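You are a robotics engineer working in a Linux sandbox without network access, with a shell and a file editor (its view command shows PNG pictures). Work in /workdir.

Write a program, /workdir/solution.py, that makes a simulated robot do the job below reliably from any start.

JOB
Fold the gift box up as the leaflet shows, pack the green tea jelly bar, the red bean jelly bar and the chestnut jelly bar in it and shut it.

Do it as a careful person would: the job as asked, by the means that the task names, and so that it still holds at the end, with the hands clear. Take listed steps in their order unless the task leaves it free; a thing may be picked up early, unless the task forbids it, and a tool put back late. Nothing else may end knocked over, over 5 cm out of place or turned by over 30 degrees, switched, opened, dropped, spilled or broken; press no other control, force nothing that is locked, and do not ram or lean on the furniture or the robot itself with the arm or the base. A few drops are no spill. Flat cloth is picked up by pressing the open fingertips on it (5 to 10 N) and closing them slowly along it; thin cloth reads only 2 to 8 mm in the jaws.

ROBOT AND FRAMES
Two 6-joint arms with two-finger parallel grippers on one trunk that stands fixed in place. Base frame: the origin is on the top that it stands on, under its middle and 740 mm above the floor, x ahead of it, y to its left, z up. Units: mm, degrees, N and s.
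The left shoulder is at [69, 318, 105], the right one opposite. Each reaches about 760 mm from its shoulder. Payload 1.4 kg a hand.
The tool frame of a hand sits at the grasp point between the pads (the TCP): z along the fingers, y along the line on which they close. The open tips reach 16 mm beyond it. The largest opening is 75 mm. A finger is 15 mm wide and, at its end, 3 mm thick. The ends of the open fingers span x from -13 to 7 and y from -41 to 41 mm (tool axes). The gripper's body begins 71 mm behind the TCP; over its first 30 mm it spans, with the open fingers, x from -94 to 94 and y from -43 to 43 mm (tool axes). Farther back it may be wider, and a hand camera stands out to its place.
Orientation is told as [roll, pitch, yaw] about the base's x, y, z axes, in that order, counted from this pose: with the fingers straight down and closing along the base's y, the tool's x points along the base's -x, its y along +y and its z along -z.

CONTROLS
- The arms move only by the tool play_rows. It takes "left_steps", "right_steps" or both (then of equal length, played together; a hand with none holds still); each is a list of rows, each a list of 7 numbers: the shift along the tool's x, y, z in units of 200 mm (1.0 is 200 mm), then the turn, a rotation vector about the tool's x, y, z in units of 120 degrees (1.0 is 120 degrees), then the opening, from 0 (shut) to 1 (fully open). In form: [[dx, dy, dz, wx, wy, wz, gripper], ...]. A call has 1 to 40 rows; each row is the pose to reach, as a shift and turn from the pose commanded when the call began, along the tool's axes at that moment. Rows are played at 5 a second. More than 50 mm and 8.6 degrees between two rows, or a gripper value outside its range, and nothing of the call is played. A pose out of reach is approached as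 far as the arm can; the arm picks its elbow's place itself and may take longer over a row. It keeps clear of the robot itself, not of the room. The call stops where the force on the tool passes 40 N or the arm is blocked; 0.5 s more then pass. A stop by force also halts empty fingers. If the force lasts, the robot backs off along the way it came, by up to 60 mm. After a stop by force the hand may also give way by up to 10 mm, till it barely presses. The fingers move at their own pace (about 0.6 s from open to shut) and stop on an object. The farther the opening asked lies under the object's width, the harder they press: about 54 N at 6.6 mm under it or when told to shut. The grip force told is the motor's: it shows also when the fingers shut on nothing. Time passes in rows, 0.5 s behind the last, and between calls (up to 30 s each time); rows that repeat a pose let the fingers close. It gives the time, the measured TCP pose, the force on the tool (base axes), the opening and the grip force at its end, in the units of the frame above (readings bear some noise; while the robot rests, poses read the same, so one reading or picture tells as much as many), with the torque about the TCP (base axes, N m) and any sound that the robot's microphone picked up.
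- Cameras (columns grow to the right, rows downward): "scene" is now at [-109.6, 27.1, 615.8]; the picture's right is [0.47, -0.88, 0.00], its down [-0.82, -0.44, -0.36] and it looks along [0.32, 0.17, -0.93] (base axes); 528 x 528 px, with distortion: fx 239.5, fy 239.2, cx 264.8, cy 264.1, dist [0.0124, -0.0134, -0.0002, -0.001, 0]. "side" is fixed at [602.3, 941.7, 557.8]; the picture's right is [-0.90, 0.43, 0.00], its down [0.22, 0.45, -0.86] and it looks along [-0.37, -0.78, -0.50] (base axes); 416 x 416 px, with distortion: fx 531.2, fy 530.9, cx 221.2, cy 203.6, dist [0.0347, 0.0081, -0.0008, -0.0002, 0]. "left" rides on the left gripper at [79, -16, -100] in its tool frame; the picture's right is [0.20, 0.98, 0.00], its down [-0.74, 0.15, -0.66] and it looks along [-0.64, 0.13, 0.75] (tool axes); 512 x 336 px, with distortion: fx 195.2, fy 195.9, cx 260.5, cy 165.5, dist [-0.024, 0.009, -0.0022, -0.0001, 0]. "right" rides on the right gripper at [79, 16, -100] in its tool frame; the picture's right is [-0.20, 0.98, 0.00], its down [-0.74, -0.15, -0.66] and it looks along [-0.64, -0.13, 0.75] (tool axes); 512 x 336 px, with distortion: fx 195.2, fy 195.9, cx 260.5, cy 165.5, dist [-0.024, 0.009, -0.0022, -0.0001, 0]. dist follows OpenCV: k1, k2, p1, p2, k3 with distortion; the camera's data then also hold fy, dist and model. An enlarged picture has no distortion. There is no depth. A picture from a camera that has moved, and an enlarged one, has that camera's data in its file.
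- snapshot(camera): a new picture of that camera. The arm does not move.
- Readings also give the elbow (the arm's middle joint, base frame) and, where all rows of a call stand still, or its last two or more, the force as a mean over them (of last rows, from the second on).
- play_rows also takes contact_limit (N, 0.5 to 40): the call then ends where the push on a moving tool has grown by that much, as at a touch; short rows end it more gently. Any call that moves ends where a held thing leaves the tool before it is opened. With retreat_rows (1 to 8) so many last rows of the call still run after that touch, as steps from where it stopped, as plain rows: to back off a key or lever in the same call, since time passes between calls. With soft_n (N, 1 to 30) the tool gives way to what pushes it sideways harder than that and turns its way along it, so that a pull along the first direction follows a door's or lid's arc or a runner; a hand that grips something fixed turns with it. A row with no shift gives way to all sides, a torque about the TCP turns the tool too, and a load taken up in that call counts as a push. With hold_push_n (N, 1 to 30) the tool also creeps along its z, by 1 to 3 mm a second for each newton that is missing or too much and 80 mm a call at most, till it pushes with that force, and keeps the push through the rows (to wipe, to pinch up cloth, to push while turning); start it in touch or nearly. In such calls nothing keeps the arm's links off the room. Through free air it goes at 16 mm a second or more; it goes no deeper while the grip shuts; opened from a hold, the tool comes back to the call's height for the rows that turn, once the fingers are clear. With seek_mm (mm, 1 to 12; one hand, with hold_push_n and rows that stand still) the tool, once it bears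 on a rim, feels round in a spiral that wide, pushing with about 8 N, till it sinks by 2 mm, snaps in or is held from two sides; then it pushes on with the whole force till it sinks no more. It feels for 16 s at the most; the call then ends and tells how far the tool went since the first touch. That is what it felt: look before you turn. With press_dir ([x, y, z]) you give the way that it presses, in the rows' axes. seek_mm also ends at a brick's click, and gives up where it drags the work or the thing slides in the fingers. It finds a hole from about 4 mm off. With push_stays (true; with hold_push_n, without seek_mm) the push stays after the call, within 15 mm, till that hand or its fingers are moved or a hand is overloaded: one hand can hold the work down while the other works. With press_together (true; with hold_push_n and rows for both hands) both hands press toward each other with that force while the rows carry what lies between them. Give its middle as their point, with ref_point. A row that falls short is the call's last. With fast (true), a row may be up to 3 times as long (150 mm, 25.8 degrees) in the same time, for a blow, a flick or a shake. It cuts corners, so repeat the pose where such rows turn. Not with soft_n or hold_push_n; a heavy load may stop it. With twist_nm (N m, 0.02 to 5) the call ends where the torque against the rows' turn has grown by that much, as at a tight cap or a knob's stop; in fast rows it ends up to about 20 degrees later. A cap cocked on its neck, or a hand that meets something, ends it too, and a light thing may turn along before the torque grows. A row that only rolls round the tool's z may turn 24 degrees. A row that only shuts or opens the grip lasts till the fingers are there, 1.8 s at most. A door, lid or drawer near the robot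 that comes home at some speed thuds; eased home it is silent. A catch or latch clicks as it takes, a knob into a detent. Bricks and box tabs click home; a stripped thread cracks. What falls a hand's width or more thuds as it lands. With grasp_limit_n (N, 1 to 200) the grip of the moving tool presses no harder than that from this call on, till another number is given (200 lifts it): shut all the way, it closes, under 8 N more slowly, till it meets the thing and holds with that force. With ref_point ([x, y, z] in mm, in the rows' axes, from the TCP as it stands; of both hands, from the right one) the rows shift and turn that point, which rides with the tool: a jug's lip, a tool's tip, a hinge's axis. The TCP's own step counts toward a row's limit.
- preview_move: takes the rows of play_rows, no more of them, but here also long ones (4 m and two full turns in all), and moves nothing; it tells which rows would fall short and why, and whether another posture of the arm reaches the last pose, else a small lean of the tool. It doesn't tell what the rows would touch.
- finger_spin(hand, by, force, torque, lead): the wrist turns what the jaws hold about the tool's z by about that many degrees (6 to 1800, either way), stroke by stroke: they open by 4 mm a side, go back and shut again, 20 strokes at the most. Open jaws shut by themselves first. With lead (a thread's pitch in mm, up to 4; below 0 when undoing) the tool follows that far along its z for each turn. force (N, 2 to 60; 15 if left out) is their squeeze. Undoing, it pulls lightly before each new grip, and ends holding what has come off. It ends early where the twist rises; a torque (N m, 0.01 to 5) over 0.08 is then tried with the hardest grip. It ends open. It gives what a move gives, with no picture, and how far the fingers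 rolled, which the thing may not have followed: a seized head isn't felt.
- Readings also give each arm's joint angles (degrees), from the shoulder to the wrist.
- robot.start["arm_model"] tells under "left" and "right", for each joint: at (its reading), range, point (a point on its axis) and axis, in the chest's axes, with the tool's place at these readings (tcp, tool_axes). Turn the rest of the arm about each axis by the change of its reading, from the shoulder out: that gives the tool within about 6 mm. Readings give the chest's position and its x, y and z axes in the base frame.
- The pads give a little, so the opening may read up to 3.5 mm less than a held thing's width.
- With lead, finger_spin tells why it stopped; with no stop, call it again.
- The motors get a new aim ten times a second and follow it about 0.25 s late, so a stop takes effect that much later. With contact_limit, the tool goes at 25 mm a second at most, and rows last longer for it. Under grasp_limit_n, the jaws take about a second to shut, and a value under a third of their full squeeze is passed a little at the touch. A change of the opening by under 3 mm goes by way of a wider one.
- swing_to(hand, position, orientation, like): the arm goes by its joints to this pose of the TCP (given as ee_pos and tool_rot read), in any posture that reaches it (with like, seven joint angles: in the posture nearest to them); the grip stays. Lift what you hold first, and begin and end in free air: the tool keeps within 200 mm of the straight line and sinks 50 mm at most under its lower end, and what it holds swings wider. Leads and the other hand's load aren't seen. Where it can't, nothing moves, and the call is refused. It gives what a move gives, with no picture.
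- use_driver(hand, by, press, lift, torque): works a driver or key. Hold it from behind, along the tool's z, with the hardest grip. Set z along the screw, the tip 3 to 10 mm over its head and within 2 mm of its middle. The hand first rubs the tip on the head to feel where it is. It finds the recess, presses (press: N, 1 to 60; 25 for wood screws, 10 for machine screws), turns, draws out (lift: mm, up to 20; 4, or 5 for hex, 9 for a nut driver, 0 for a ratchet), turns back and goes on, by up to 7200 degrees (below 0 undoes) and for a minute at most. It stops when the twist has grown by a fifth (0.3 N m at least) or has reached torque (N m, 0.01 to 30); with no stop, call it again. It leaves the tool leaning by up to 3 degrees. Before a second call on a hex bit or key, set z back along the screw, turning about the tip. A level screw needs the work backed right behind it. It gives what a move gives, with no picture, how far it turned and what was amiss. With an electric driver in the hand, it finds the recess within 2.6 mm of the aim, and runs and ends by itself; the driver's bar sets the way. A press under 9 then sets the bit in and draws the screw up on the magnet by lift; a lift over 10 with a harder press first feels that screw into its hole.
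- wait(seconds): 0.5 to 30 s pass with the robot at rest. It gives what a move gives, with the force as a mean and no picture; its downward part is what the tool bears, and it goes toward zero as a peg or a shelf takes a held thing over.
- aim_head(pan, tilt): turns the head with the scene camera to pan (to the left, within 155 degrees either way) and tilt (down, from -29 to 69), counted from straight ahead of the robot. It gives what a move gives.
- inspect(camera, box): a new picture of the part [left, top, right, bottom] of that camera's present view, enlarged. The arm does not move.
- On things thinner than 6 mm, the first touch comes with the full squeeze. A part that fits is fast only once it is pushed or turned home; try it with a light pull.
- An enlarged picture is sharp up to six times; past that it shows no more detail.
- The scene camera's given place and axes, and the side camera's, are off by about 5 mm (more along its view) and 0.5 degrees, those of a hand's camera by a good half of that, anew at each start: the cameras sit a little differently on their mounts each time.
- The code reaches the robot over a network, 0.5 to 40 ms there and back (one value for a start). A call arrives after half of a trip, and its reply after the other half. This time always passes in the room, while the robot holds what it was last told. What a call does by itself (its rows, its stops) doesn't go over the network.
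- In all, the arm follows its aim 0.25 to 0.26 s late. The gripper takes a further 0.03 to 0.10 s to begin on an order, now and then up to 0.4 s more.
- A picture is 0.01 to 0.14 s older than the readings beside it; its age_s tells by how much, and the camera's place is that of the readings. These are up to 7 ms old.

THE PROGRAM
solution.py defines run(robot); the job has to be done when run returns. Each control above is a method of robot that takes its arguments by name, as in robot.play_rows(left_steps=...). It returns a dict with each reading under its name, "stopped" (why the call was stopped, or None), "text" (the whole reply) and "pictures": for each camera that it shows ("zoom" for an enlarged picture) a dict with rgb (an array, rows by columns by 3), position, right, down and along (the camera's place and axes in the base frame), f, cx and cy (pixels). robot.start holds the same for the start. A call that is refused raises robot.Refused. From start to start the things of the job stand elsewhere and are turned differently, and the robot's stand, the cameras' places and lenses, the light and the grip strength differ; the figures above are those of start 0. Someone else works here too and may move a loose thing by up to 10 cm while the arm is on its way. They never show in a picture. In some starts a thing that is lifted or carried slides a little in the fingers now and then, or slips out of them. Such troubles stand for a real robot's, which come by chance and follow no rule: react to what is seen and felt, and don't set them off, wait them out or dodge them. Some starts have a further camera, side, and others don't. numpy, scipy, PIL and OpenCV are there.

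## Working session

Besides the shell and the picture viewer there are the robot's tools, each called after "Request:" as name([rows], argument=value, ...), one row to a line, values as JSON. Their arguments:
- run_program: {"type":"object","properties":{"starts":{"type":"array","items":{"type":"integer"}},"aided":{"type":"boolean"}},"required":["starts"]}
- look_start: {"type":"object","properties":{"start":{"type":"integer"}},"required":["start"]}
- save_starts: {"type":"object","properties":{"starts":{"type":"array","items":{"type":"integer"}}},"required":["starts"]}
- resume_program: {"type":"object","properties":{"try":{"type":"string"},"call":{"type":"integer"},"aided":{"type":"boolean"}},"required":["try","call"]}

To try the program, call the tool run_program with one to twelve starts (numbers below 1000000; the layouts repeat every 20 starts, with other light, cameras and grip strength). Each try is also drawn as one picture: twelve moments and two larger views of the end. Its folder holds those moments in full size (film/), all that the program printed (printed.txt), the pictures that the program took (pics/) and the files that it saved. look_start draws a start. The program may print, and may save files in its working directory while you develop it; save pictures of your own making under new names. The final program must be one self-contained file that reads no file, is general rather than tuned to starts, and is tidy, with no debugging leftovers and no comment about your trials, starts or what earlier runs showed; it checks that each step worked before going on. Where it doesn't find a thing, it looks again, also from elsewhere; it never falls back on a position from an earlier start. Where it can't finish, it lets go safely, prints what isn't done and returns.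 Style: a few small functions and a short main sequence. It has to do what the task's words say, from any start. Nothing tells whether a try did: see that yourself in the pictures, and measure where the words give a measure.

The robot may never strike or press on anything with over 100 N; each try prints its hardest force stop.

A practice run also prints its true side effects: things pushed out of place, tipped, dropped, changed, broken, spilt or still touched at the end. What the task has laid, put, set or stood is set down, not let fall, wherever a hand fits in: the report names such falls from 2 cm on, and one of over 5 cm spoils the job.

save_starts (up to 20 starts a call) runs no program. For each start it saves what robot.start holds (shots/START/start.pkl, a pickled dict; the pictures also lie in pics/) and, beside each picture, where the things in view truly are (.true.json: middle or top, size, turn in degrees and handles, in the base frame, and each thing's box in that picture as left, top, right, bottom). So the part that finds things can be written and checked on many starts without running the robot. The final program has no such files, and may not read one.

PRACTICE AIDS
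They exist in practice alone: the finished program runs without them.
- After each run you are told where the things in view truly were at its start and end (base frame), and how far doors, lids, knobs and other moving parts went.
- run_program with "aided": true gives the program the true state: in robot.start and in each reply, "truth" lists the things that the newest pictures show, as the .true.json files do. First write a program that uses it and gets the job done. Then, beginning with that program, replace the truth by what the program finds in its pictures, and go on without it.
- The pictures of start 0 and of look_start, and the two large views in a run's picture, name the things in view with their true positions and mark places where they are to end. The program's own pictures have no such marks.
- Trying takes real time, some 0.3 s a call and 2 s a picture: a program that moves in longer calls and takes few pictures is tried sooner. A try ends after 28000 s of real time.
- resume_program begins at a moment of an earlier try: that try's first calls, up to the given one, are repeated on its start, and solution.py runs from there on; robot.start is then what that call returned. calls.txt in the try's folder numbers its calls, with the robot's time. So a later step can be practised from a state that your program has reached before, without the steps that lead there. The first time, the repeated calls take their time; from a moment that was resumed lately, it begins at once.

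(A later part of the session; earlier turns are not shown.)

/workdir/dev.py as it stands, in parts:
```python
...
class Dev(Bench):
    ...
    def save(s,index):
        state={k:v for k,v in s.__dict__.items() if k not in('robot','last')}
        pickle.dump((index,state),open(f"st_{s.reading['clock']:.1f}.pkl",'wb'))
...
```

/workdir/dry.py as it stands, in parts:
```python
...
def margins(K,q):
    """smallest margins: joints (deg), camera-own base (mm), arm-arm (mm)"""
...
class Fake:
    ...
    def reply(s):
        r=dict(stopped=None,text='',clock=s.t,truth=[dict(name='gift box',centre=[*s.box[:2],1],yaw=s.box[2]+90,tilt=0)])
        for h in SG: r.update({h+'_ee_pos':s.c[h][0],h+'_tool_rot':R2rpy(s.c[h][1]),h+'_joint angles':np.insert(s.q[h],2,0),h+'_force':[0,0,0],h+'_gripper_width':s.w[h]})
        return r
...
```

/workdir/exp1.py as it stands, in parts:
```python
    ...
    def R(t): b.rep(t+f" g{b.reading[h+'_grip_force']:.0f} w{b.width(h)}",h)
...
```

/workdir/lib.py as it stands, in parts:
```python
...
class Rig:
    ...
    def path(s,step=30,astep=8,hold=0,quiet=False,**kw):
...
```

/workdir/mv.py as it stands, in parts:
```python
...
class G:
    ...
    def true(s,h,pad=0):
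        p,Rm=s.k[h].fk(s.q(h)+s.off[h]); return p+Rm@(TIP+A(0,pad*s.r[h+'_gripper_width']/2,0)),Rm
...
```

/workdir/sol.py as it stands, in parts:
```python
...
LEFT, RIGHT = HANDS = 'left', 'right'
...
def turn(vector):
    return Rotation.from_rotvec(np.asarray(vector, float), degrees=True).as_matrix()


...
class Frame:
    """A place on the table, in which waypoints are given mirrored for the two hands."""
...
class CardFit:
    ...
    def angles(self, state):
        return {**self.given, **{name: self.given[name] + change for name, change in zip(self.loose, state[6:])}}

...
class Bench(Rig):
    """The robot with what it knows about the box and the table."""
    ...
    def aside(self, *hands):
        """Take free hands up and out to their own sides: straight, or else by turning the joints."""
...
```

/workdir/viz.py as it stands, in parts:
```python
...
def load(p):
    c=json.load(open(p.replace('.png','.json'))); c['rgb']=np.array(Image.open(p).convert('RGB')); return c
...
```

View /workdir/runs/084_start60/film.png

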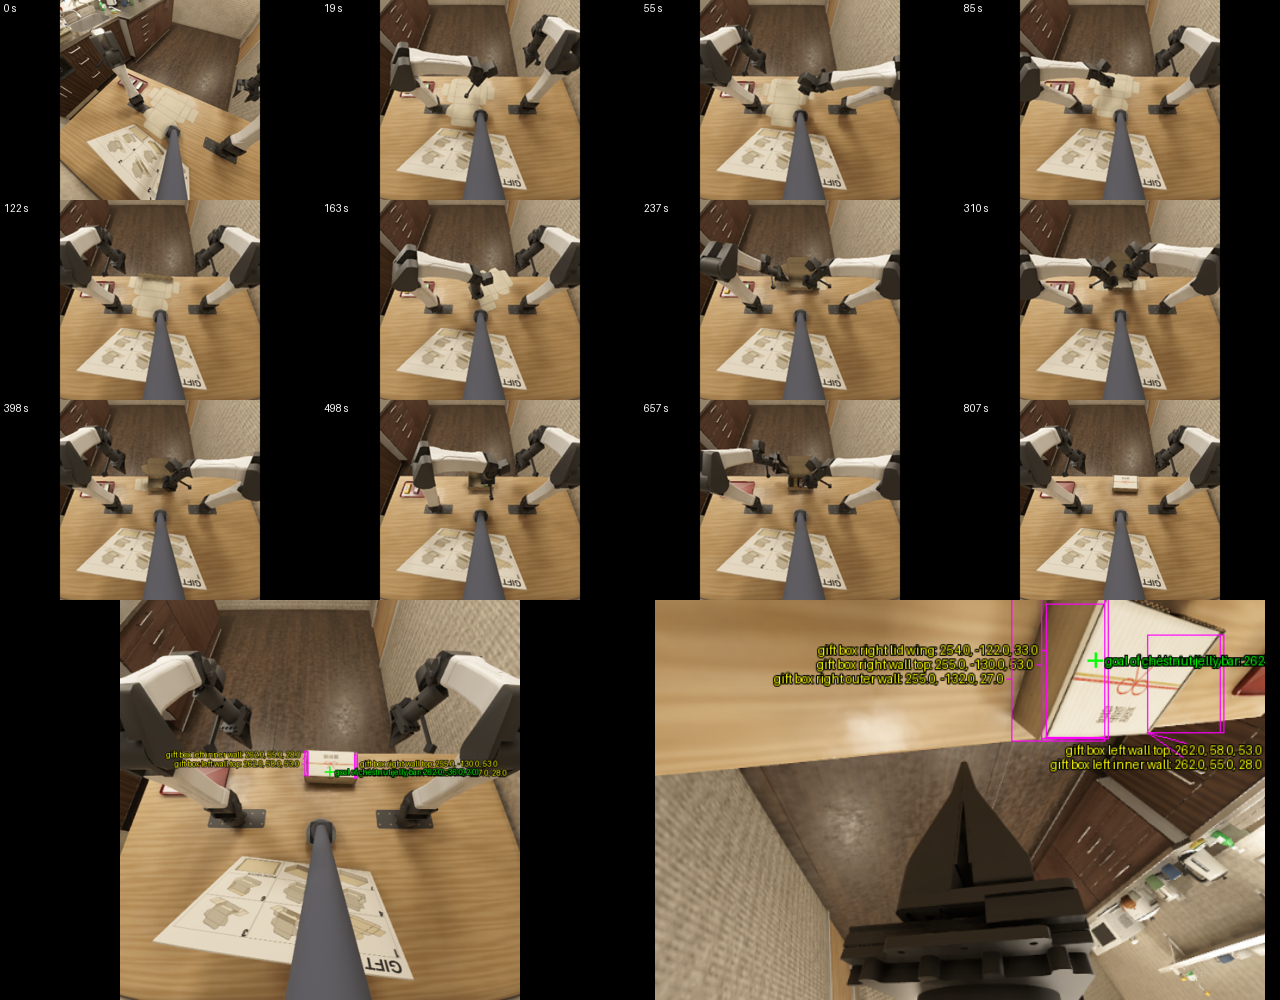

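View /workdir/runs/074_start59/film.png

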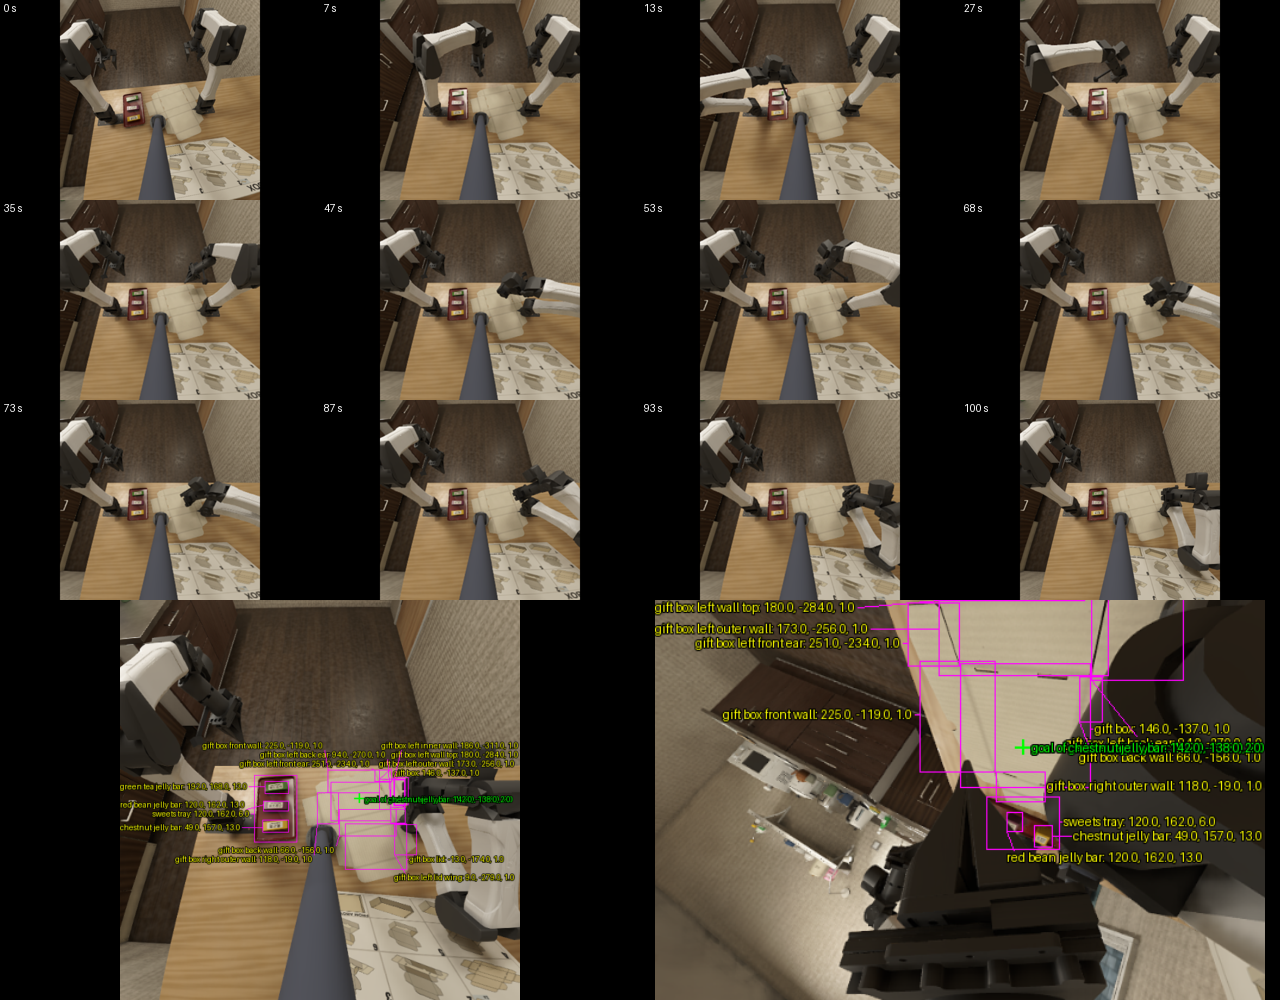

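```bash
cd /workdir && python3 - <<'E'
import json,glob
for s in (19,3,0):
    T={t['name']:t for f in glob.glob(f'shots/{s}/pics/*.true.json') for t in json.load(open(f))['things']}
    print(s)
    for n,t in T.items():
        if 'gift box ' not in n: print('  ',{k:v for k,v in t.items() if k not in('box',)})
for s in range(20):
    T={t['name']:t for f in glob.glob(f'shots/{s}/pics/*.true.json') for t in json.load(open(f))['things']}
    print(s,[(n[:6],T[n]['centre'][:2],T[n]['yaw']) for n in T if n in('gift box','sweets tray') or 'leaf' in n])
E
cat dry.py | head -60; cat dryhook.py; ls shots/19/pics
```

```text
19
   {'name': 'gift box', 'centre': [151.0, -131.0, 1.0], 'size': [191.0, 112.0, 2.0], 'yaw': 104.0, 'tilt': 0, 'foot_top_z': [0.0, 2.0]}
   {'name': 'green tea jelly bar', 'centre': [192.0, 168.0, 13.0], 'size': [82.0, 30.0, 18.0], 'yaw': 97.0, 'tilt': 0, 'foot_top_z': [4.0, 22.0]}
   {'name': 'red bean jelly bar', 'centre': [120.0, 162.0, 13.0], 'size': [82.0, 30.0, 18.0], 'yaw': 90.0, 'tilt': 0, 'foot_top_z': [4.0, 22.0]}
   {'name': 'chestnut jelly bar', 'centre': [49.0, 157.0, 13.0], 'size': [82.0, 30.0, 18.0], 'yaw': 96.0, 'tilt': 0, 'foot_top_z': [4.0, 22.0]}
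   {'name': 'sweets tray', 'centre': [120.0, 162.0, 6.0], 'size': [140.0, 240.0, 12.0], 'yaw': 94.0, 'tilt': 0, 'foot_top_z': [0.0, 12.0]}
3
   {'name': 'gift box', 'centre': [183.0, 92.0, 1.0], 'size': [191.0, 112.0, 2.0], 'yaw': 86.0, 'tilt': 0, 'foot_top_z': [0.0, 2.0]}
   {'name': 'green tea jelly bar', 'centre': [146.0, 431.0, 13.0], 'size': [82.0, 30.0, 18.0], 'yaw': 15.0, 'tilt': 0, 'foot_top_z': [4.0, 22.0]}
   {'name': 'red bean jelly bar', 'centre': [130.0, 501.0, 13.0], 'size': [82.0, 30.0, 18.0], 'yaw': 8.0, 'tilt': 0, 'foot_top_z': [4.0, 22.0]}
   {'name': 'chestnut jelly bar', 'centre': [115.0, 571.0, 13.0], 'size': [82.0, 30.0, 18.0], 'yaw': 14.0, 'tilt': 0, 'foot_top_z': [4.0, 22.0]}
   {'name': 'sweets tray', 'centre': [130.0, 501.0, 6.0], 'size': [140.0, 240.0, 12.0], 'yaw': 12.0, 'tilt': 0, 'foot_top_z': [0.0, 12.0]}
0
   {'name': 'gift box', 'centre': [205.0, 98.0, 1.0], 'size': [191.0, 112.0, 2.0], 'yaw': 85.0, 'tilt': 0, 'foot_top_z': [0.0, 2.0]}
   {'name': 'green tea jelly bar', 'centre': [217.0, 413.0, 13.0], 'size': [82.0, 30.0, 18.0], 'yaw': 3.0, 'tilt': 0, 'foot_top_z': [4.0, 22.0]}
   {'name': 'red bean jelly bar', 'centre': [217.0, 485.0, 13.0], 'size': [82.0, 30.0, 18.0], 'yaw': -4.0, 'tilt': 0, 'foot_top_z': [4.0, 22.0]}
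   {'name': 'chestnut jelly bar', 'centre': [217.0, 557.0, 13.0], 'size': [82.0, 30.0, 18.0], 'yaw': 2.0, 'tilt': 0, 'foot_top_z': [4.0, 22.0]}
   {'name': 'sweets tray', 'centre': [217.0, 485.0, 6.0], 'size': [140.0, 240.0, 12.0], 'yaw': 0.0, 'tilt': 0, 'foot_top_z': [0.0, 12.0]}
0 [('gift b', [205.0, 98.0], 85.0), ('sweets', [217.0, 485.0], 0.0)]
1 [('gift b', [209.0, 67.0], 89.0), ('sweets', [215.0, 534.0], -176.0)]
2 [('gift b', [185.0, 75.0], 112.0), ('sweets', [118.0, 493.0], 66.0)]
3 [('gift b', [183.0, 92.0], 86.0), ('sweets', [130.0, 501.0], 12.0)]
4 [('gift b', [198.0, 107.0], 108.0), ('sweets', [151.0, 501.0], -134.0)]
5 [('gift b', [185.0, 85.0], 86.0), ('sweets', [233.0, 445.0], 173.0)]
6 [('gift b', [186.0, 120.0], 73.0), ('sweets', [196.0, 502.0], 152.0)]
7 [('gift b', [207.0, 104.0], 105.0), ('sweets', [187.0, 460.0], -96.0)]
8 [('gift b', [195.0, 65.0], 78.0), ('sweets', [210.0, 441.0], 10.0)]
9 [('gift b', [174.0, 103.0], 62.0), ('sweets', [130.0, 456.0], -98.0)]
10 [('gift b', [208.0, 73.0], 68.0), ('sweets', [224.0, 469.0], -177.0)]
11 [('gift b', [201.0, 118.0], 109.0), ('sweets', [153.0, 477.0], -106.0)]
12 [('gift b', [205.0, 58.0], 67.0), ('sweets', [182.0, 480.0], -8.0)]
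13 [('gift b', [209.0, 112.0], 79.0), ('sweets', [213.0, 457.0], 7.0)]
14 [('gift b', [190.0, 88.0], 64.0), ('sweets', [121.0, 507.0], 118.0)]
15 [('gift b', [191.0, 112.0], 107.0), ('sweets', [141.0, 501.0], -80.0)]
16 [('gift b', [207.0, 135.0], 80.0), ('sweets', [218.0, 491.0], -10.0)]
17 [('gift b', [204.0, 113.0], 92.0), ('sweets', [206.0, 477.0], 7.0)]
18 [('gift b', [179.0, 59.0], 63.0), ('sweets', [175.0, 507.0], 2.0)]
19 [('gift b', [151.0, -131.0], 104.0), ('sweets', [120.0, 162.0], 94.0)]
"""dry run: python3 dry.py [x y yaw] -> warns about joint limits / self collision along the commanded rows"""
import sys,pickle,re,runpy,inspect,io,contextlib,os
import numpy as np
from lib import *
from kin import Kin
SG={'left':1,'right':-1}
def seg(P,a,b): t=np.clip((P-a)@(b-a)/((b-a)@(b-a)),0,1); return np.linalg.norm(P-a-t*(b-a))
def margins(K,q):
    """smallest margins: joints (deg), camera-own base (mm), arm-arm (mm)"""
    out={}; P={}
    for h in q:
        p,R,_,J,_=K[h].fk(q[h],True); c=p+R@A(88,-16*SG[h],-112); m=K[h].margin(q[h])
        out[f'{h[0]}J{m.argmin()+1}']=m.min()*2; out[h[0]+'elbow']=2*(165-q[h][2]); out[h[0]+'cam']=min(seg(c,J[1],J[2])-70,np.linalg.norm(c-(60,300*SG[h],70))-98)
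        out[h[0]+'pole']=np.linalg.norm(c[:2])-70
        P[h]=np.array([p+R@A(-44,0,z) for z in (-86,-140,-185)]+[J[3],J[4]]+[c])
    D=np.linalg.norm(P['left'][:,None]-P['right'],axis=-1); D[5]+=30; D[:,5]+=30; out['arms%d%d'%np.unravel_index(D.argmin(),D.shape)]=D.min()-110
    return out
class Fake:
    class Refused(Exception): pass
    def __init__(s,box,cmd=None,start=0):
        s.start=pickle.load(open(f'/workdir/shots/{start}/start.pkl','rb')); s.K={h:Kin(s.start,h) for h in SG}; s.box=box; s.t=0; s.n=0
        s.q={h:np.array(s.start[h+'_joint angles'])[[0,1,3,4,5,6]] for h in SG}; s.w={h:75. for h in SG}
        s.c={h:(np.array(s.start[h+'_ee_pos']),rpy2R(s.start[h+'_tool_rot'])) for h in SG}
        if cmd:
            s.c=dict(cmd)
            for h in SG: s.q[h]=s.K[h].ik(*cmd[h],A(-30*SG[h],20,110,50,60,0))[0]
        s.start.update(s.reply())
    def reply(s):
        r=dict(stopped=None,text='',clock=s.t,truth=[dict(name='gift box',centre=[*s.box[:2],1],yaw=s.box[2]+90,tilt=0)])
        for h in SG: r.update({h+'_ee_pos':s.c[h][0],h+'_tool_rot':R2rpy(s.c[h][1]),h+'_joint angles':np.insert(s.q[h],2,0),h+'_force':[0,0,0],h+'_gripper_width':s.w[h]})
        return r
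    def play_rows(s,**kw):
        c0=dict(s.c); n=len(kw.get('left_steps') or kw['right_steps']); worst={}
        for i in range(n):
            for h in SG:
                if kw.get(h+'_steps'):
                    r=np.array(kw[h+'_steps'][i]); p,R=c0[h]; s.c[h]=(p+R@r[:3]*200,R@rv(r[3:6]*120)); s.w[h]=r[6]*75
                    s.q[h],e=s.K[h].ik(*s.c[h],s.q[h])
                    if e>1: worst[h+'IK']=(-e,i)
            for k,v in margins(s.K,s.q).items():
                if v<worst.get(k,(3,))[0]: worst[k]=(round(v),i+1)
        s.t+=n*.2+.5; s.n+=1
        if worst: print('WARN',[f'{f.function}:{f.lineno}' for f in inspect.stack()[3:5]],n,'rows',worst,file=sys.stderr)
        return s.reply()
    def wait(s,seconds): s.t+=seconds; return s.reply()
    def aim_head(s,**k): return s.reply()
    def snapshot(s,camera): return dict(text='',stopped=None,pictures={camera:s.start['pictures'][camera]})
    def inspect(s,camera,box): return dict(text='',stopped=None,pictures={'zoom':s.start['pictures'][camera]})
if __name__=='__main__':
    box=[float(x) for x in sys.argv[1:4]] or [270,0,180]
    m=re.search(r"at=\('(\d+)',(\d+)\)",open('solution.py').read())
    f=Fake(box,pickle.load(open(f'runs/{m[1]}_start0/st{m[2]}.pkl','rb'))[0] if m else None)
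    run=runpy.run_path('solution.py')['run']; os.makedirs('tmp/dry',exist_ok=True); os.chdir('tmp/dry')
    with contextlib.redirect_stdout(io.StringIO()): run(f)
    print('sim s',round(f.t),'calls',f.n)
bars={n:sol.Frame(*T[n+' jelly bar']['centre'][:2],T[n+' jelly bar']['yaw']) for n in sol.BARS}
sol.find_bar=lambda v,name,near,reach,bars=bars,sol=sol: bars[name] if reach>150 else None
def width(h,f=f): return 29 if f.w[h]<1 and __import__('inspect').stack()[1].function in('check_grip',) else f.w[h]
b.width=width
if not hasattr(sol,'_lay'): sol._lay=sol.lay_bar; sol._grip=sol.Bench.go
def lay(b,n,bar,bars=bars,sol=sol):
    bars[n]=bar
    sol._lay(b,n,bar); bars[n]=sol.Frame(b.box.x+8,b.box.y+sol.free_places(b.packed.values())[0],0)
sol.lay_bar=lay
def go(s,*a,sol=sol,**k):
    if k.get('grasp_limit_n')==4: s.clicks+=2
    return sol._grip(s,*a,**k)
sol.Bench.go=go
000_left.json
000_left.png
000_left.true.json
000_right.json
000_right.png
000_right.true.json
000_scene.json
000_scene.png
000_scene.true.json
000_side.json
000_side.png
000_side.true.json
```

```bash
cd /workdir && time python3 dry2.py 19 2>&1 | cut -c1-230
```

```text
 WARN ['slide:779'] 17 rows {'lpole': (-11, 17)}
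 WARN ['let_go:751'] 4 rows {'lpole': (-11, 4)}
 WARN ['let_go:752'] 2 rows {'lpole': (-11, 2)}
 WARN ['turn_round:857'] 16 rows {'lpole': (-20, 2)}
 WARN ['fold_ears:908'] 9 rows {'lelbow': (-6, 8)}
 WARN ['fold_ears:909'] 7 rows {'lelbow': (-4, 7)}
 WARN ['fold_ears:910'] 8 rows {'lcam': (-25, 2)}
 WARN ['fold_ears:912'] 16 rows {'lcam': (-8, 6)}
 WARN ['fold_ears:908'] 9 rows {'relbow': (-6, 8)}
 WARN ['fold_ears:909'] 7 rows {'relbow': (-4, 7)}
 WARN ['fold_ears:910'] 8 rows {'rcam': (-25, 2)}
 WARN ['fold_ears:912'] 16 rows {'rcam': (-8, 6)}
 WARN ['raise_side_flap:955', 'fold_side_wall:990', 'see_to:1343'] 8 rows {'rcam': (-21, 8)}
 WARN ['raise_side_flap:957'] 2 rows {'rcam': (-25, 1)}
 WARN ['raise_side_flap:958', 'fold_side_wall:990', 'see_to:1343'] 6 rows {'rcam': (-21, 1)}
 WARN ['raise_side_flap:959'] 13 rows {'rcam': (-10, 1)}
 WARN ['raise_side_flap:955', 'fold_side_wall:990', 'see_to:1343'] 8 rows {'lcam': (-21, 8)}
 WARN ['raise_side_flap:957'] 2 rows {'lcam': (-25, 1)}
 WARN ['raise_side_flap:958', 'fold_side_wall:990', 'see_to:1343'] 6 rows {'lcam': (-21, 1)}
 WARN ['raise_side_flap:959'] 13 rows {'lcam': (-10, 1)}
 WARN ['lay_bar:1132'] 12 rows {'lcam': (-31, 5)}
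 WARN ['search_bar:1068'] 8 rows {'lpole': (-3, 5)}
 WARN ['aside:630', 'survey:1331', 'see_to:1348'] 13 rows {'lpole': (-20, 2)}
 WARN ['set_down:1116'] 3 rows {'lpole': (-25, 3)}
 WARN ['search_bar:1068'] 8 rows {'lpole': (-36, 5)}
 WARN ['aside:630', 'survey:1331', 'see_to:1348'] 12 rows {'lpole': (-36, 1)}
 WARN ['set_down:1116'] 3 rows {'lpole': (-24, 3)}
 WARN ['search_bar:1068'] 8 rows {'lpole': (-34, 5)}
 WARN ['aside:630', 'survey:1331', 'see_to:1348'] 11 rows {'lpole': (-34, 1)}
 WARN ['hold:788'] 4 rows {'rcam': (-25, 4)}
 WARN ['fold_tuck:1226'] 15 rows {'rcam': (-25, 15)}
 WARN ['fold_tuck:1227'] 4 rows {'rcam': (-25, 4)}
 WARN ['fold_tuck:1228'] 25 rows {'rcam': (-25, 25)}
 WARN ['fold_tuck:1229'] 6 rows {'rcam': (-25, 6)}
 WARN ['fold_tuck:1230'] 2 rows {'rcam': (-25, 2)}
 WARN ['fold_tuck:1231'] 2 rows {'rcam': (-25, 2)}
 WARN ['let_go:751'] 5 rows {'rcam': (-12, 1)}
 WARN ['hold:788'] 4 rows {'rcam': (-25, 4)}
 WARN ['nest_upright_lid:1259'] 12 rows {'rcam': (-25, 12)}
 WARN ['nest_upright_lid:1260'] 13 rows {'rcam': (-25, 13)}
 WARN ['let_go:751'] 5 rows {'rcam': (-12, 1)}
start 19 sim s 546 calls 243
real	0m10.164s
user	0m10.024s
sys	0m0.200s
```

```bash
cd /workdir && nproc && cp -r src tmp/src_084 && cat > place.py <<'E'
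"""margins of one step at given work places"""
import sys,numpy as np,dry,sol,itertools,multiprocessing as mp
from sol import *
class Fake(dry.Fake):
    worst=None
    def play_rows(s,**kw):
        c0=dict(s.c); n=len(kw.get('left_steps') or kw['right_steps'])
        for i in range(n):
            for h in HANDS:
                if kw.get(h+'_steps'):
                    r=np.array(kw[h+'_steps'][i]); p,R=c0[h]; s.c[h]=(p+R@r[:3]*200,R@turn(r[3:6]*120)); s.w[h]=r[6]*75
                    s.q[h],e=s.K[h].ik(*s.c[h],s.q[h])
                    if e>1 and s.worst is not None: s.worst['IK']=-e
            if s.worst is not None:
                for k,v in dry.margins(s.K,s.q).items():
                    k='arms' if k[:4]=='arms' else k
                    s.worst[k]=min(v,s.worst.get(k,999))
        return s.reply()
UP=dict(front=88,back=86)
def one(a):
    fn,args,ang,(x,y,yaw)=a
    f=Fake([0,0,0],start=19); b=Bench(f); Bench.look=lambda s,e=None,h=(): None
    b.aside(*HANDS); b.box=Frame(x,y,yaw); b.edge=290; b.angles.update(UP); b.angles.update(ang)
    sol.work_place=lambda *a,**k: Frame(x,y,yaw); f.worst={}
    try: getattr(sol,fn)(b,*args)
    except Trouble as e:
        if 'click' not in str(e): print(e)
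    return (x,y,yaw),f.worst
def show(p,w): print('  ',p,' '.join(f'{k}={v:.0f}' for k,v in sorted(w.items(),key=lambda kv:kv[1]) if v<22))
def search(fn,args,ang,ref,xs,ys,yaws,top=6):
    with mp.Pool() as P: R=P.map(one,[(fn,args,ang,p) for p in [ref,*itertools.product(xs,ys,yaws)]])
    print(fn,args); r=R[0][1]; show(*R[0])
    def worth(w): return min(v-min(r.get(k,12),12) for k,v in w.items())
    for x in xs:
        for p,w in sorted([q for q in R[1:] if q[0][0]==x],key=lambda q:-worth(q[1]))[:top]: show(p,w)
E
cat > tmp/s1.py <<'E'
import sys; sys.path.insert(0,'/workdir')
from place import *
search('fold_ears',(LEFT,),{},(273,0,0),(225,250),(-60,-30,0,30),(-20,-10,0,10),4)
search('fold_side_wall',(LEFT,),{'back':80},(273,0,0),(225,250),(-60,-30,0,30),(-20,-10,0,10),4)
search('fold_wing',(LEFT,),{},(267,0,0),(215,245),(-50,-20,20),(-10,0,10),4)
search('fold_tuck',(LEFT,),{},(261,-40,0),(210,245),(-50,-20,20),(-10,0,10,20),4)
search('shut_lid',(LEFT,),{'lid':-16},(261,-40,0),(210,),(-50,-20,0,20),(-10,0,10,20),6)
search('square_up',(),{},(261,-40,0),(210,),(-50,-20,0,20),(-10,0,10,20),6)
E
time OMP_NUM_THREADS=1 python3 tmp/s1.py
```

```text
2
fold_ears ('left',)
   (273, 0, 0) lelbow=3 lcam=12
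   (225, 0, -10) lcam=0 rcam=1 lelbow=5
   (225, 0, -20) lcam=-1 rcam=11
   (225, -30, 0) rcam=-7 lelbow=-4 lcam=2 lJ3=16
   (225, -60, 10) lelbow=-15 lpole=-9 lJ3=5 lcam=8 rcam=17 lJ6=17
   (250, 0, -10) lelbow=12 rcam=14 lcam=21
   (250, -30, 0) lelbow=0 rcam=14 lcam=15 lJ3=20
   (250, 0, -20) lcam=6 rcam=17
   (250, -60, 0) lelbow=5 rcam=5multiprocessing.pool.RemoteTraceback: 
"""
Traceback (most recent call last):
  File "/workdir/place.py", line 25, in one
    try: getattr(sol,fn)(b,*args)
         ~~~~~~~~~~~~~~~^^^^^^^^^
  File "/workdir/sol.py", line 989, in fold_side_wall
    right_back_wall(bench, hand)
    ~~~~~~~~~~~~~~~^^^^^^^^^^^^^
  File "/workdir/sol.py", line 924, in right_back_wall
    bench.go(hand, lid_way(bench, hand, 75, 0), bench.way(hand, 80, 180, 100, lean=(5, 52), camera=180))
    ~~~~~~~~^^^^^^^^^^^^^^^^^^^^^^^^^^^^^^^^^^^^^^^^^^^^^^^^^^^^^^^^^^^^^^^^^^^^^^^^^^^^^^^^^^^^^^^^^^^^
  File "/workdir/sol.py", line 286, in go
    self.move({hand: ways}, **options)
    ~~~~~~~~~^^^^^^^^^^^^^^^^^^^^^^^^^
  File "/workdir/sol.py", line 274, in move
    count, reply = self.play(rows, **options)
                   ~~~~~~~~~^^^^^^^^^^^^^^^^^
  File "/workdir/sol.py", line 265, in play
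    reply = self.call('play_rows', **{hand + '_steps': steps[hand][:count].tolist() for hand in rows}, **options)
  File "/workdir/sol.py", line 197, in call
    reply = getattr(self.robot, control)(**arguments)
  File "/workdir/place.py", line 7, in play_rows
    c0=dict(s.c); n=len(kw.get('left_steps') or kw['right_steps'])
                                                ~~^^^^^^^^^^^^^^^
KeyError: 'right_steps'
"""

The above exception was the direct cause of the following exception:

Traceback (most recent call last):
  File "/workdir/tmp/s1.py", line 4, in <module>
    search('fold_side_wall',(LEFT,),{'back':80},(273,0,0),(225,250),(-60,-30,0,30),(-20,-10,0,10),4)
    ~~~~~~^^^^^^^^^^^^^^^^^^^^^^^^^^^^^^^^^^^^^^^^^^^^^^^^^^^^^^^^^^^^^^^^^^^^^^^^^^^^^^^^^^^^^^^^^^
  File "/workdir/place.py", line 31, in search
    with mp.Pool() as P: R=P.map(one,[(fn,args,ang,p) for p in [ref,*itertools.product(xs,ys,yaws)]])
                           ~~~~~^^^^^^^^^^^^^^^^^^^^^^^^^^^^^^^^^^^^^^^^^^^^^^^^^^^^^^^^^^^^^^^^^^^^^
KeyError: 'right_steps'

real	2m34.035s
user	4m28.031s
sys	0m0.503s
```

```bash
cd /workdir && sed -i "s/    except Trouble as e:/    except KeyError: f.worst['IK']=-99\n    except Trouble as e:/" place.py && cat > tmp/s1.py <<'E'
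import sys; sys.path.insert(0,'/workdir')
from place import *
search('fold_side_wall',(LEFT,),{'back':86},(273,0,0),(225,250),(-30,0),(-15,-8,0),4)
search('fold_wing',(LEFT,),{},(267,0,0),(215,245),(-25,25),(0,),4)
search('fold_tuck',(LEFT,),{},(261,-40,0),(210,245),(-25,25),(0,10),4)
search('shut_lid',(LEFT,),{'lid':-16},(261,-40,0),(215,),(-25,0,25),(0,8,16),9)
search('square_up',(),{},(261,-40,0),(215,),(-25,25),(0,10),6)
E
time OMP_NUM_THREADS=1 python3 tmp/s1.py
```

```text
fold_side_wall ('left',)
   (273, 0, 0) 
   (225, 0, -15) rcam=4 lJ4=17
   (225, 0, -8) rcam=1 lcam=19
   (225, -30, 0) lcam=-19 rcam=-7
   (225, 0, 0) lcam=-20 rcam=10
   (250, 0, -8) rcam=16
   (250, 0, -15) rcam=14 lJ4=14
   (250, -30, 0) lcam=4 rcam=14
   (250, 0, 0) lcam=4
fold_wing ('left',)
   (267, 0, 0) lJ4=14
   (215, 25, 0) lJ6=2 lJ4=13 rcam=22
   (215, -25, 0) rcam=-12
   (245, -25, 0) rcam=12
   (245, 25, 0) lJ6=9 lJ4=13
fold_tuck ('left',)
   (261, -40, 0) lJ4=20 rcam=20
   (210, -25, 10) rcam=11 lelbow=17
   (210, 25, 10) lelbow=-4 lJ4=15 lJ3=16
   (210, 25, 0) lelbow=-5 lJ4=13 lJ3=15 rcam=19
   (210, -25, 0) rcam=-16 lelbow=15 lJ4=22
   (245, -25, 10) 
   (245, -25, 0) rcam=12 lJ4=18 lelbow=22
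   (245, 25, 10) lelbow=3 lJ4=16
   (245, 25, 0) lelbow=3 lJ4=13
shut_lid ('left',)
   (261, -40, 0) rcam=20
   (215, 0, 16) 
   (215, 25, 16) 
   (215, 25, 8) lelbow=21
   (215, 0, 8) rcam=21
   (215, -25, 16) rJ4=19
   (215, 25, 0) rcam=10 lelbow=15
   (215, -25, 8) rcam=9
   (215, 0, 0) rcam=3 lelbow=22
   (215, -25, 0) rcam=-12
square_up ()
   (261, -40, 0) 
   (215, -25, 10) 
   (215, -25, 0) 
   (215, 25, 10) lcam=21
   (215, 25, 0) lcam=15
real	0m9.402s
user	0m16.003s
sys	0m0.283s
```

```bash
cd /workdir && cat runs/084_start63/printed.txt | cut -c1-260; grep -n -i "reach" runs/084_start63/calls.txt | cut -c1-300 | head; sed -n 195,215p runs/084_start63/calls.txt | cut -c1-200; python3 - <<'E'
import pickle,sol
from sol import *
i,s=pickle.load(open('runs/074_start59/st_62.6.pkl','rb')); print(s['tray'],s['edge'])
E
python3 dry2.py 3 | cut -c1-200; ls runs/074_start59/pics
```

```text
0@2 (177,91,177) -0 -1 1 (177,91,177) -0 -1 1
1@48 (256,52,173) -0 -1 1 (255,52,172) 86 -1 1 =86
2@68 (238,0,-68) 87 0 -0 (237,1,-1) 86 0 -0 (237,1,-1) 85 1 -1
3@90 (236,-0,-1) 85 90 2 =90
4@103 (265,-1,-0) 86 76 0 =87 =88
5@122 (266,-1,-0) 87 77 -0 =89 =87
6@140 (265,-1,-1) 90 90 2 =90 =90 =90
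7@165 !#175 stopped in row 2 (left hand): the held thing left the tool; the comman
 (266,-1,-1) 90 90 1 =90 =90 =90
8@188The green tea bar is looked for again: a pose was out of reach
The green tea bar is looked for again: a pose was out of reach
 (266,-1,-1) 90 89 2
9@230 (266,-1,-1) 90 89 2
10@250 (266,-1,-1) 89 89 2
11@276 (266,1,-1) 90 89 -1 =95
12@290 (269,-2,-3) 91 87 -0 =95
13@304 (255,-37,-0) 91 86 -18 =73 =-18
14@320 (255,-37,-0) 90 87 6 (255,-36,-1) 92 85 96 =96
15@340 (252,-37,-0) 93 90 92 =92The box is folded, packed and shut.
195 446.1 s play_rows
196 446.1 s snapshot
197 451.7 s play_rows
198 452.8 s play_rows
199 452.9 s snapshot
200 454.7 s play_rows
201 455.7 s play_rows
202 456.9 s play_rows
203 460.7 s play_rows
204 464.4 s play_rows
205 464.5 s snapshot
206 468.3 s play_rows
207 468.3 s snapshot
208 471.7 s play_rows
209 472.6 s play_rows
210 473.4 s play_rows
211 476.8 s play_rows
212 476.8 s snapshot
213 480.3 s play_rows
214 480.3 s snapshot
215 483.1 s play_rows
[113.53793335 159.85517883   0.        ] 283.0
 WARN ['pick_bar:1101'] 7 rows {'lcam': (-6, 7)}
 WARN ['pick_bar:1102'] 8 rows {'lcam': (-6, 8)}
 WARN ['pick_bar:1105'] 3 rows {'lcam': (-3, 1)}
 WARN ['lay_bar:1126'] 11 rows {'lcam': (-4, 4)}
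start 3 sim s 515 calls 225
000_left.json
000_left.png
000_right.json
000_right.png
000_scene.json
000_scene.png
000_side.json
000_side.png
002_scene.json
002_scene.png
004_zoom.json
004_zoom.png
005_zoom.json
005_zoom.png
007_zoom.json
007_zoom.png
010_zoom.json
010_zoom.png
012_left.json
012_left.png
014_left.json
014_left.png
017_left.json
017_left.png
019_left.json
019_left.png
022_left.json
022_left.png
024_left.json
024_left.png
026_left.json
026_left.png
029_left.json
029_left.png
033_right.json
033_right.png
035_right.json
035_right.png
037_right.json
037_right.png
040_right.json
040_right.png
042_right.json
042_right.png
045_right.json
045_right.png
047_right.json
047_right.png
050_right.json
050_right.png
052_zoom.json
052_zoom.png
056_left.json
056_left.png
057_zoom.json
057_zoom.png
058_right.json
058_right.png
059_zoom.json
059_zoom.png
060_zoom.json
060_zoom.png
072_left.json
072_left.png
073_zoom.json
073_zoom.png
074_right.json
074_right.png
075_zoom.json
075_zoom.png
076_zoom.json
076_zoom.png
```

```bash
cd /workdir && python3 - <<'E'
from PIL import Image
a=Image.open('runs/074_start59/pics/007_zoom.png'); b=Image.open('runs/074_start59/pics/012_left.png'); c=Image.open('runs/084_start63/pics/198_left.png') if __import__('os').path.exists('runs/084_start63/pics/198_left.png') else Image.open('runs/084_start63/pics/199_left.png')
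print(a.size,b.size)
W=Image.new('RGB',(a.width+512,max(a.height,672)))
W.paste(a,(0,0)); W.paste(b,(a.width,0)); W.paste(c,(a.width,336)); W.save('tmp/a.png')
E
```

```text
Traceback (most recent call last):
  File "<stdin>", line 2, in <module>
FileNotFoundError: [Errno 2] No such file or directory: 'runs/084_start63/pics/199_left.png'
```

View /workdir/tmp/a.png

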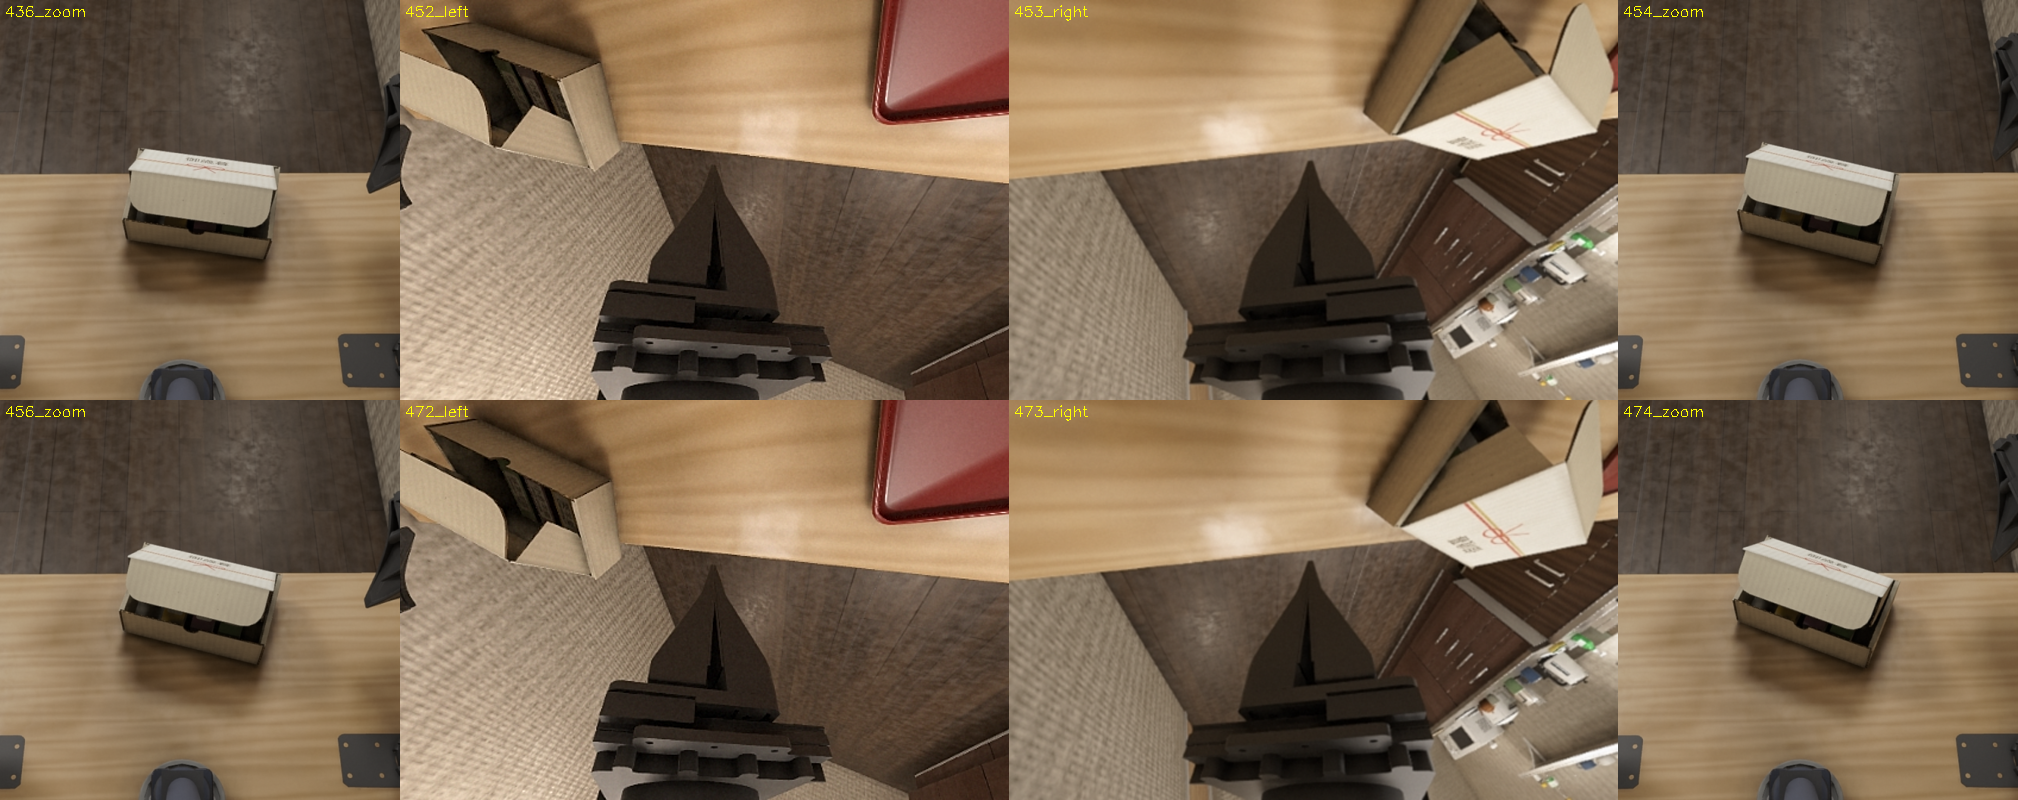

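```bash
cd /workdir && python3 - <<'E'
from PIL import Image
a=Image.open('runs/074_start59/pics/007_zoom.png'); b=Image.open('runs/074_start59/pics/012_left.png'); c=Image.open('runs/074_start59/pics/029_left.png')
print(a.size,b.size)
W=Image.new('RGB',(a.width+512,max(a.height,672)))
W.paste(a,(0,0)); W.paste(b,(a.width,0)); W.paste(c,(a.width,336)); W.save('tmp/a.png')
E
```

```text
(528, 528) (512, 336)
```

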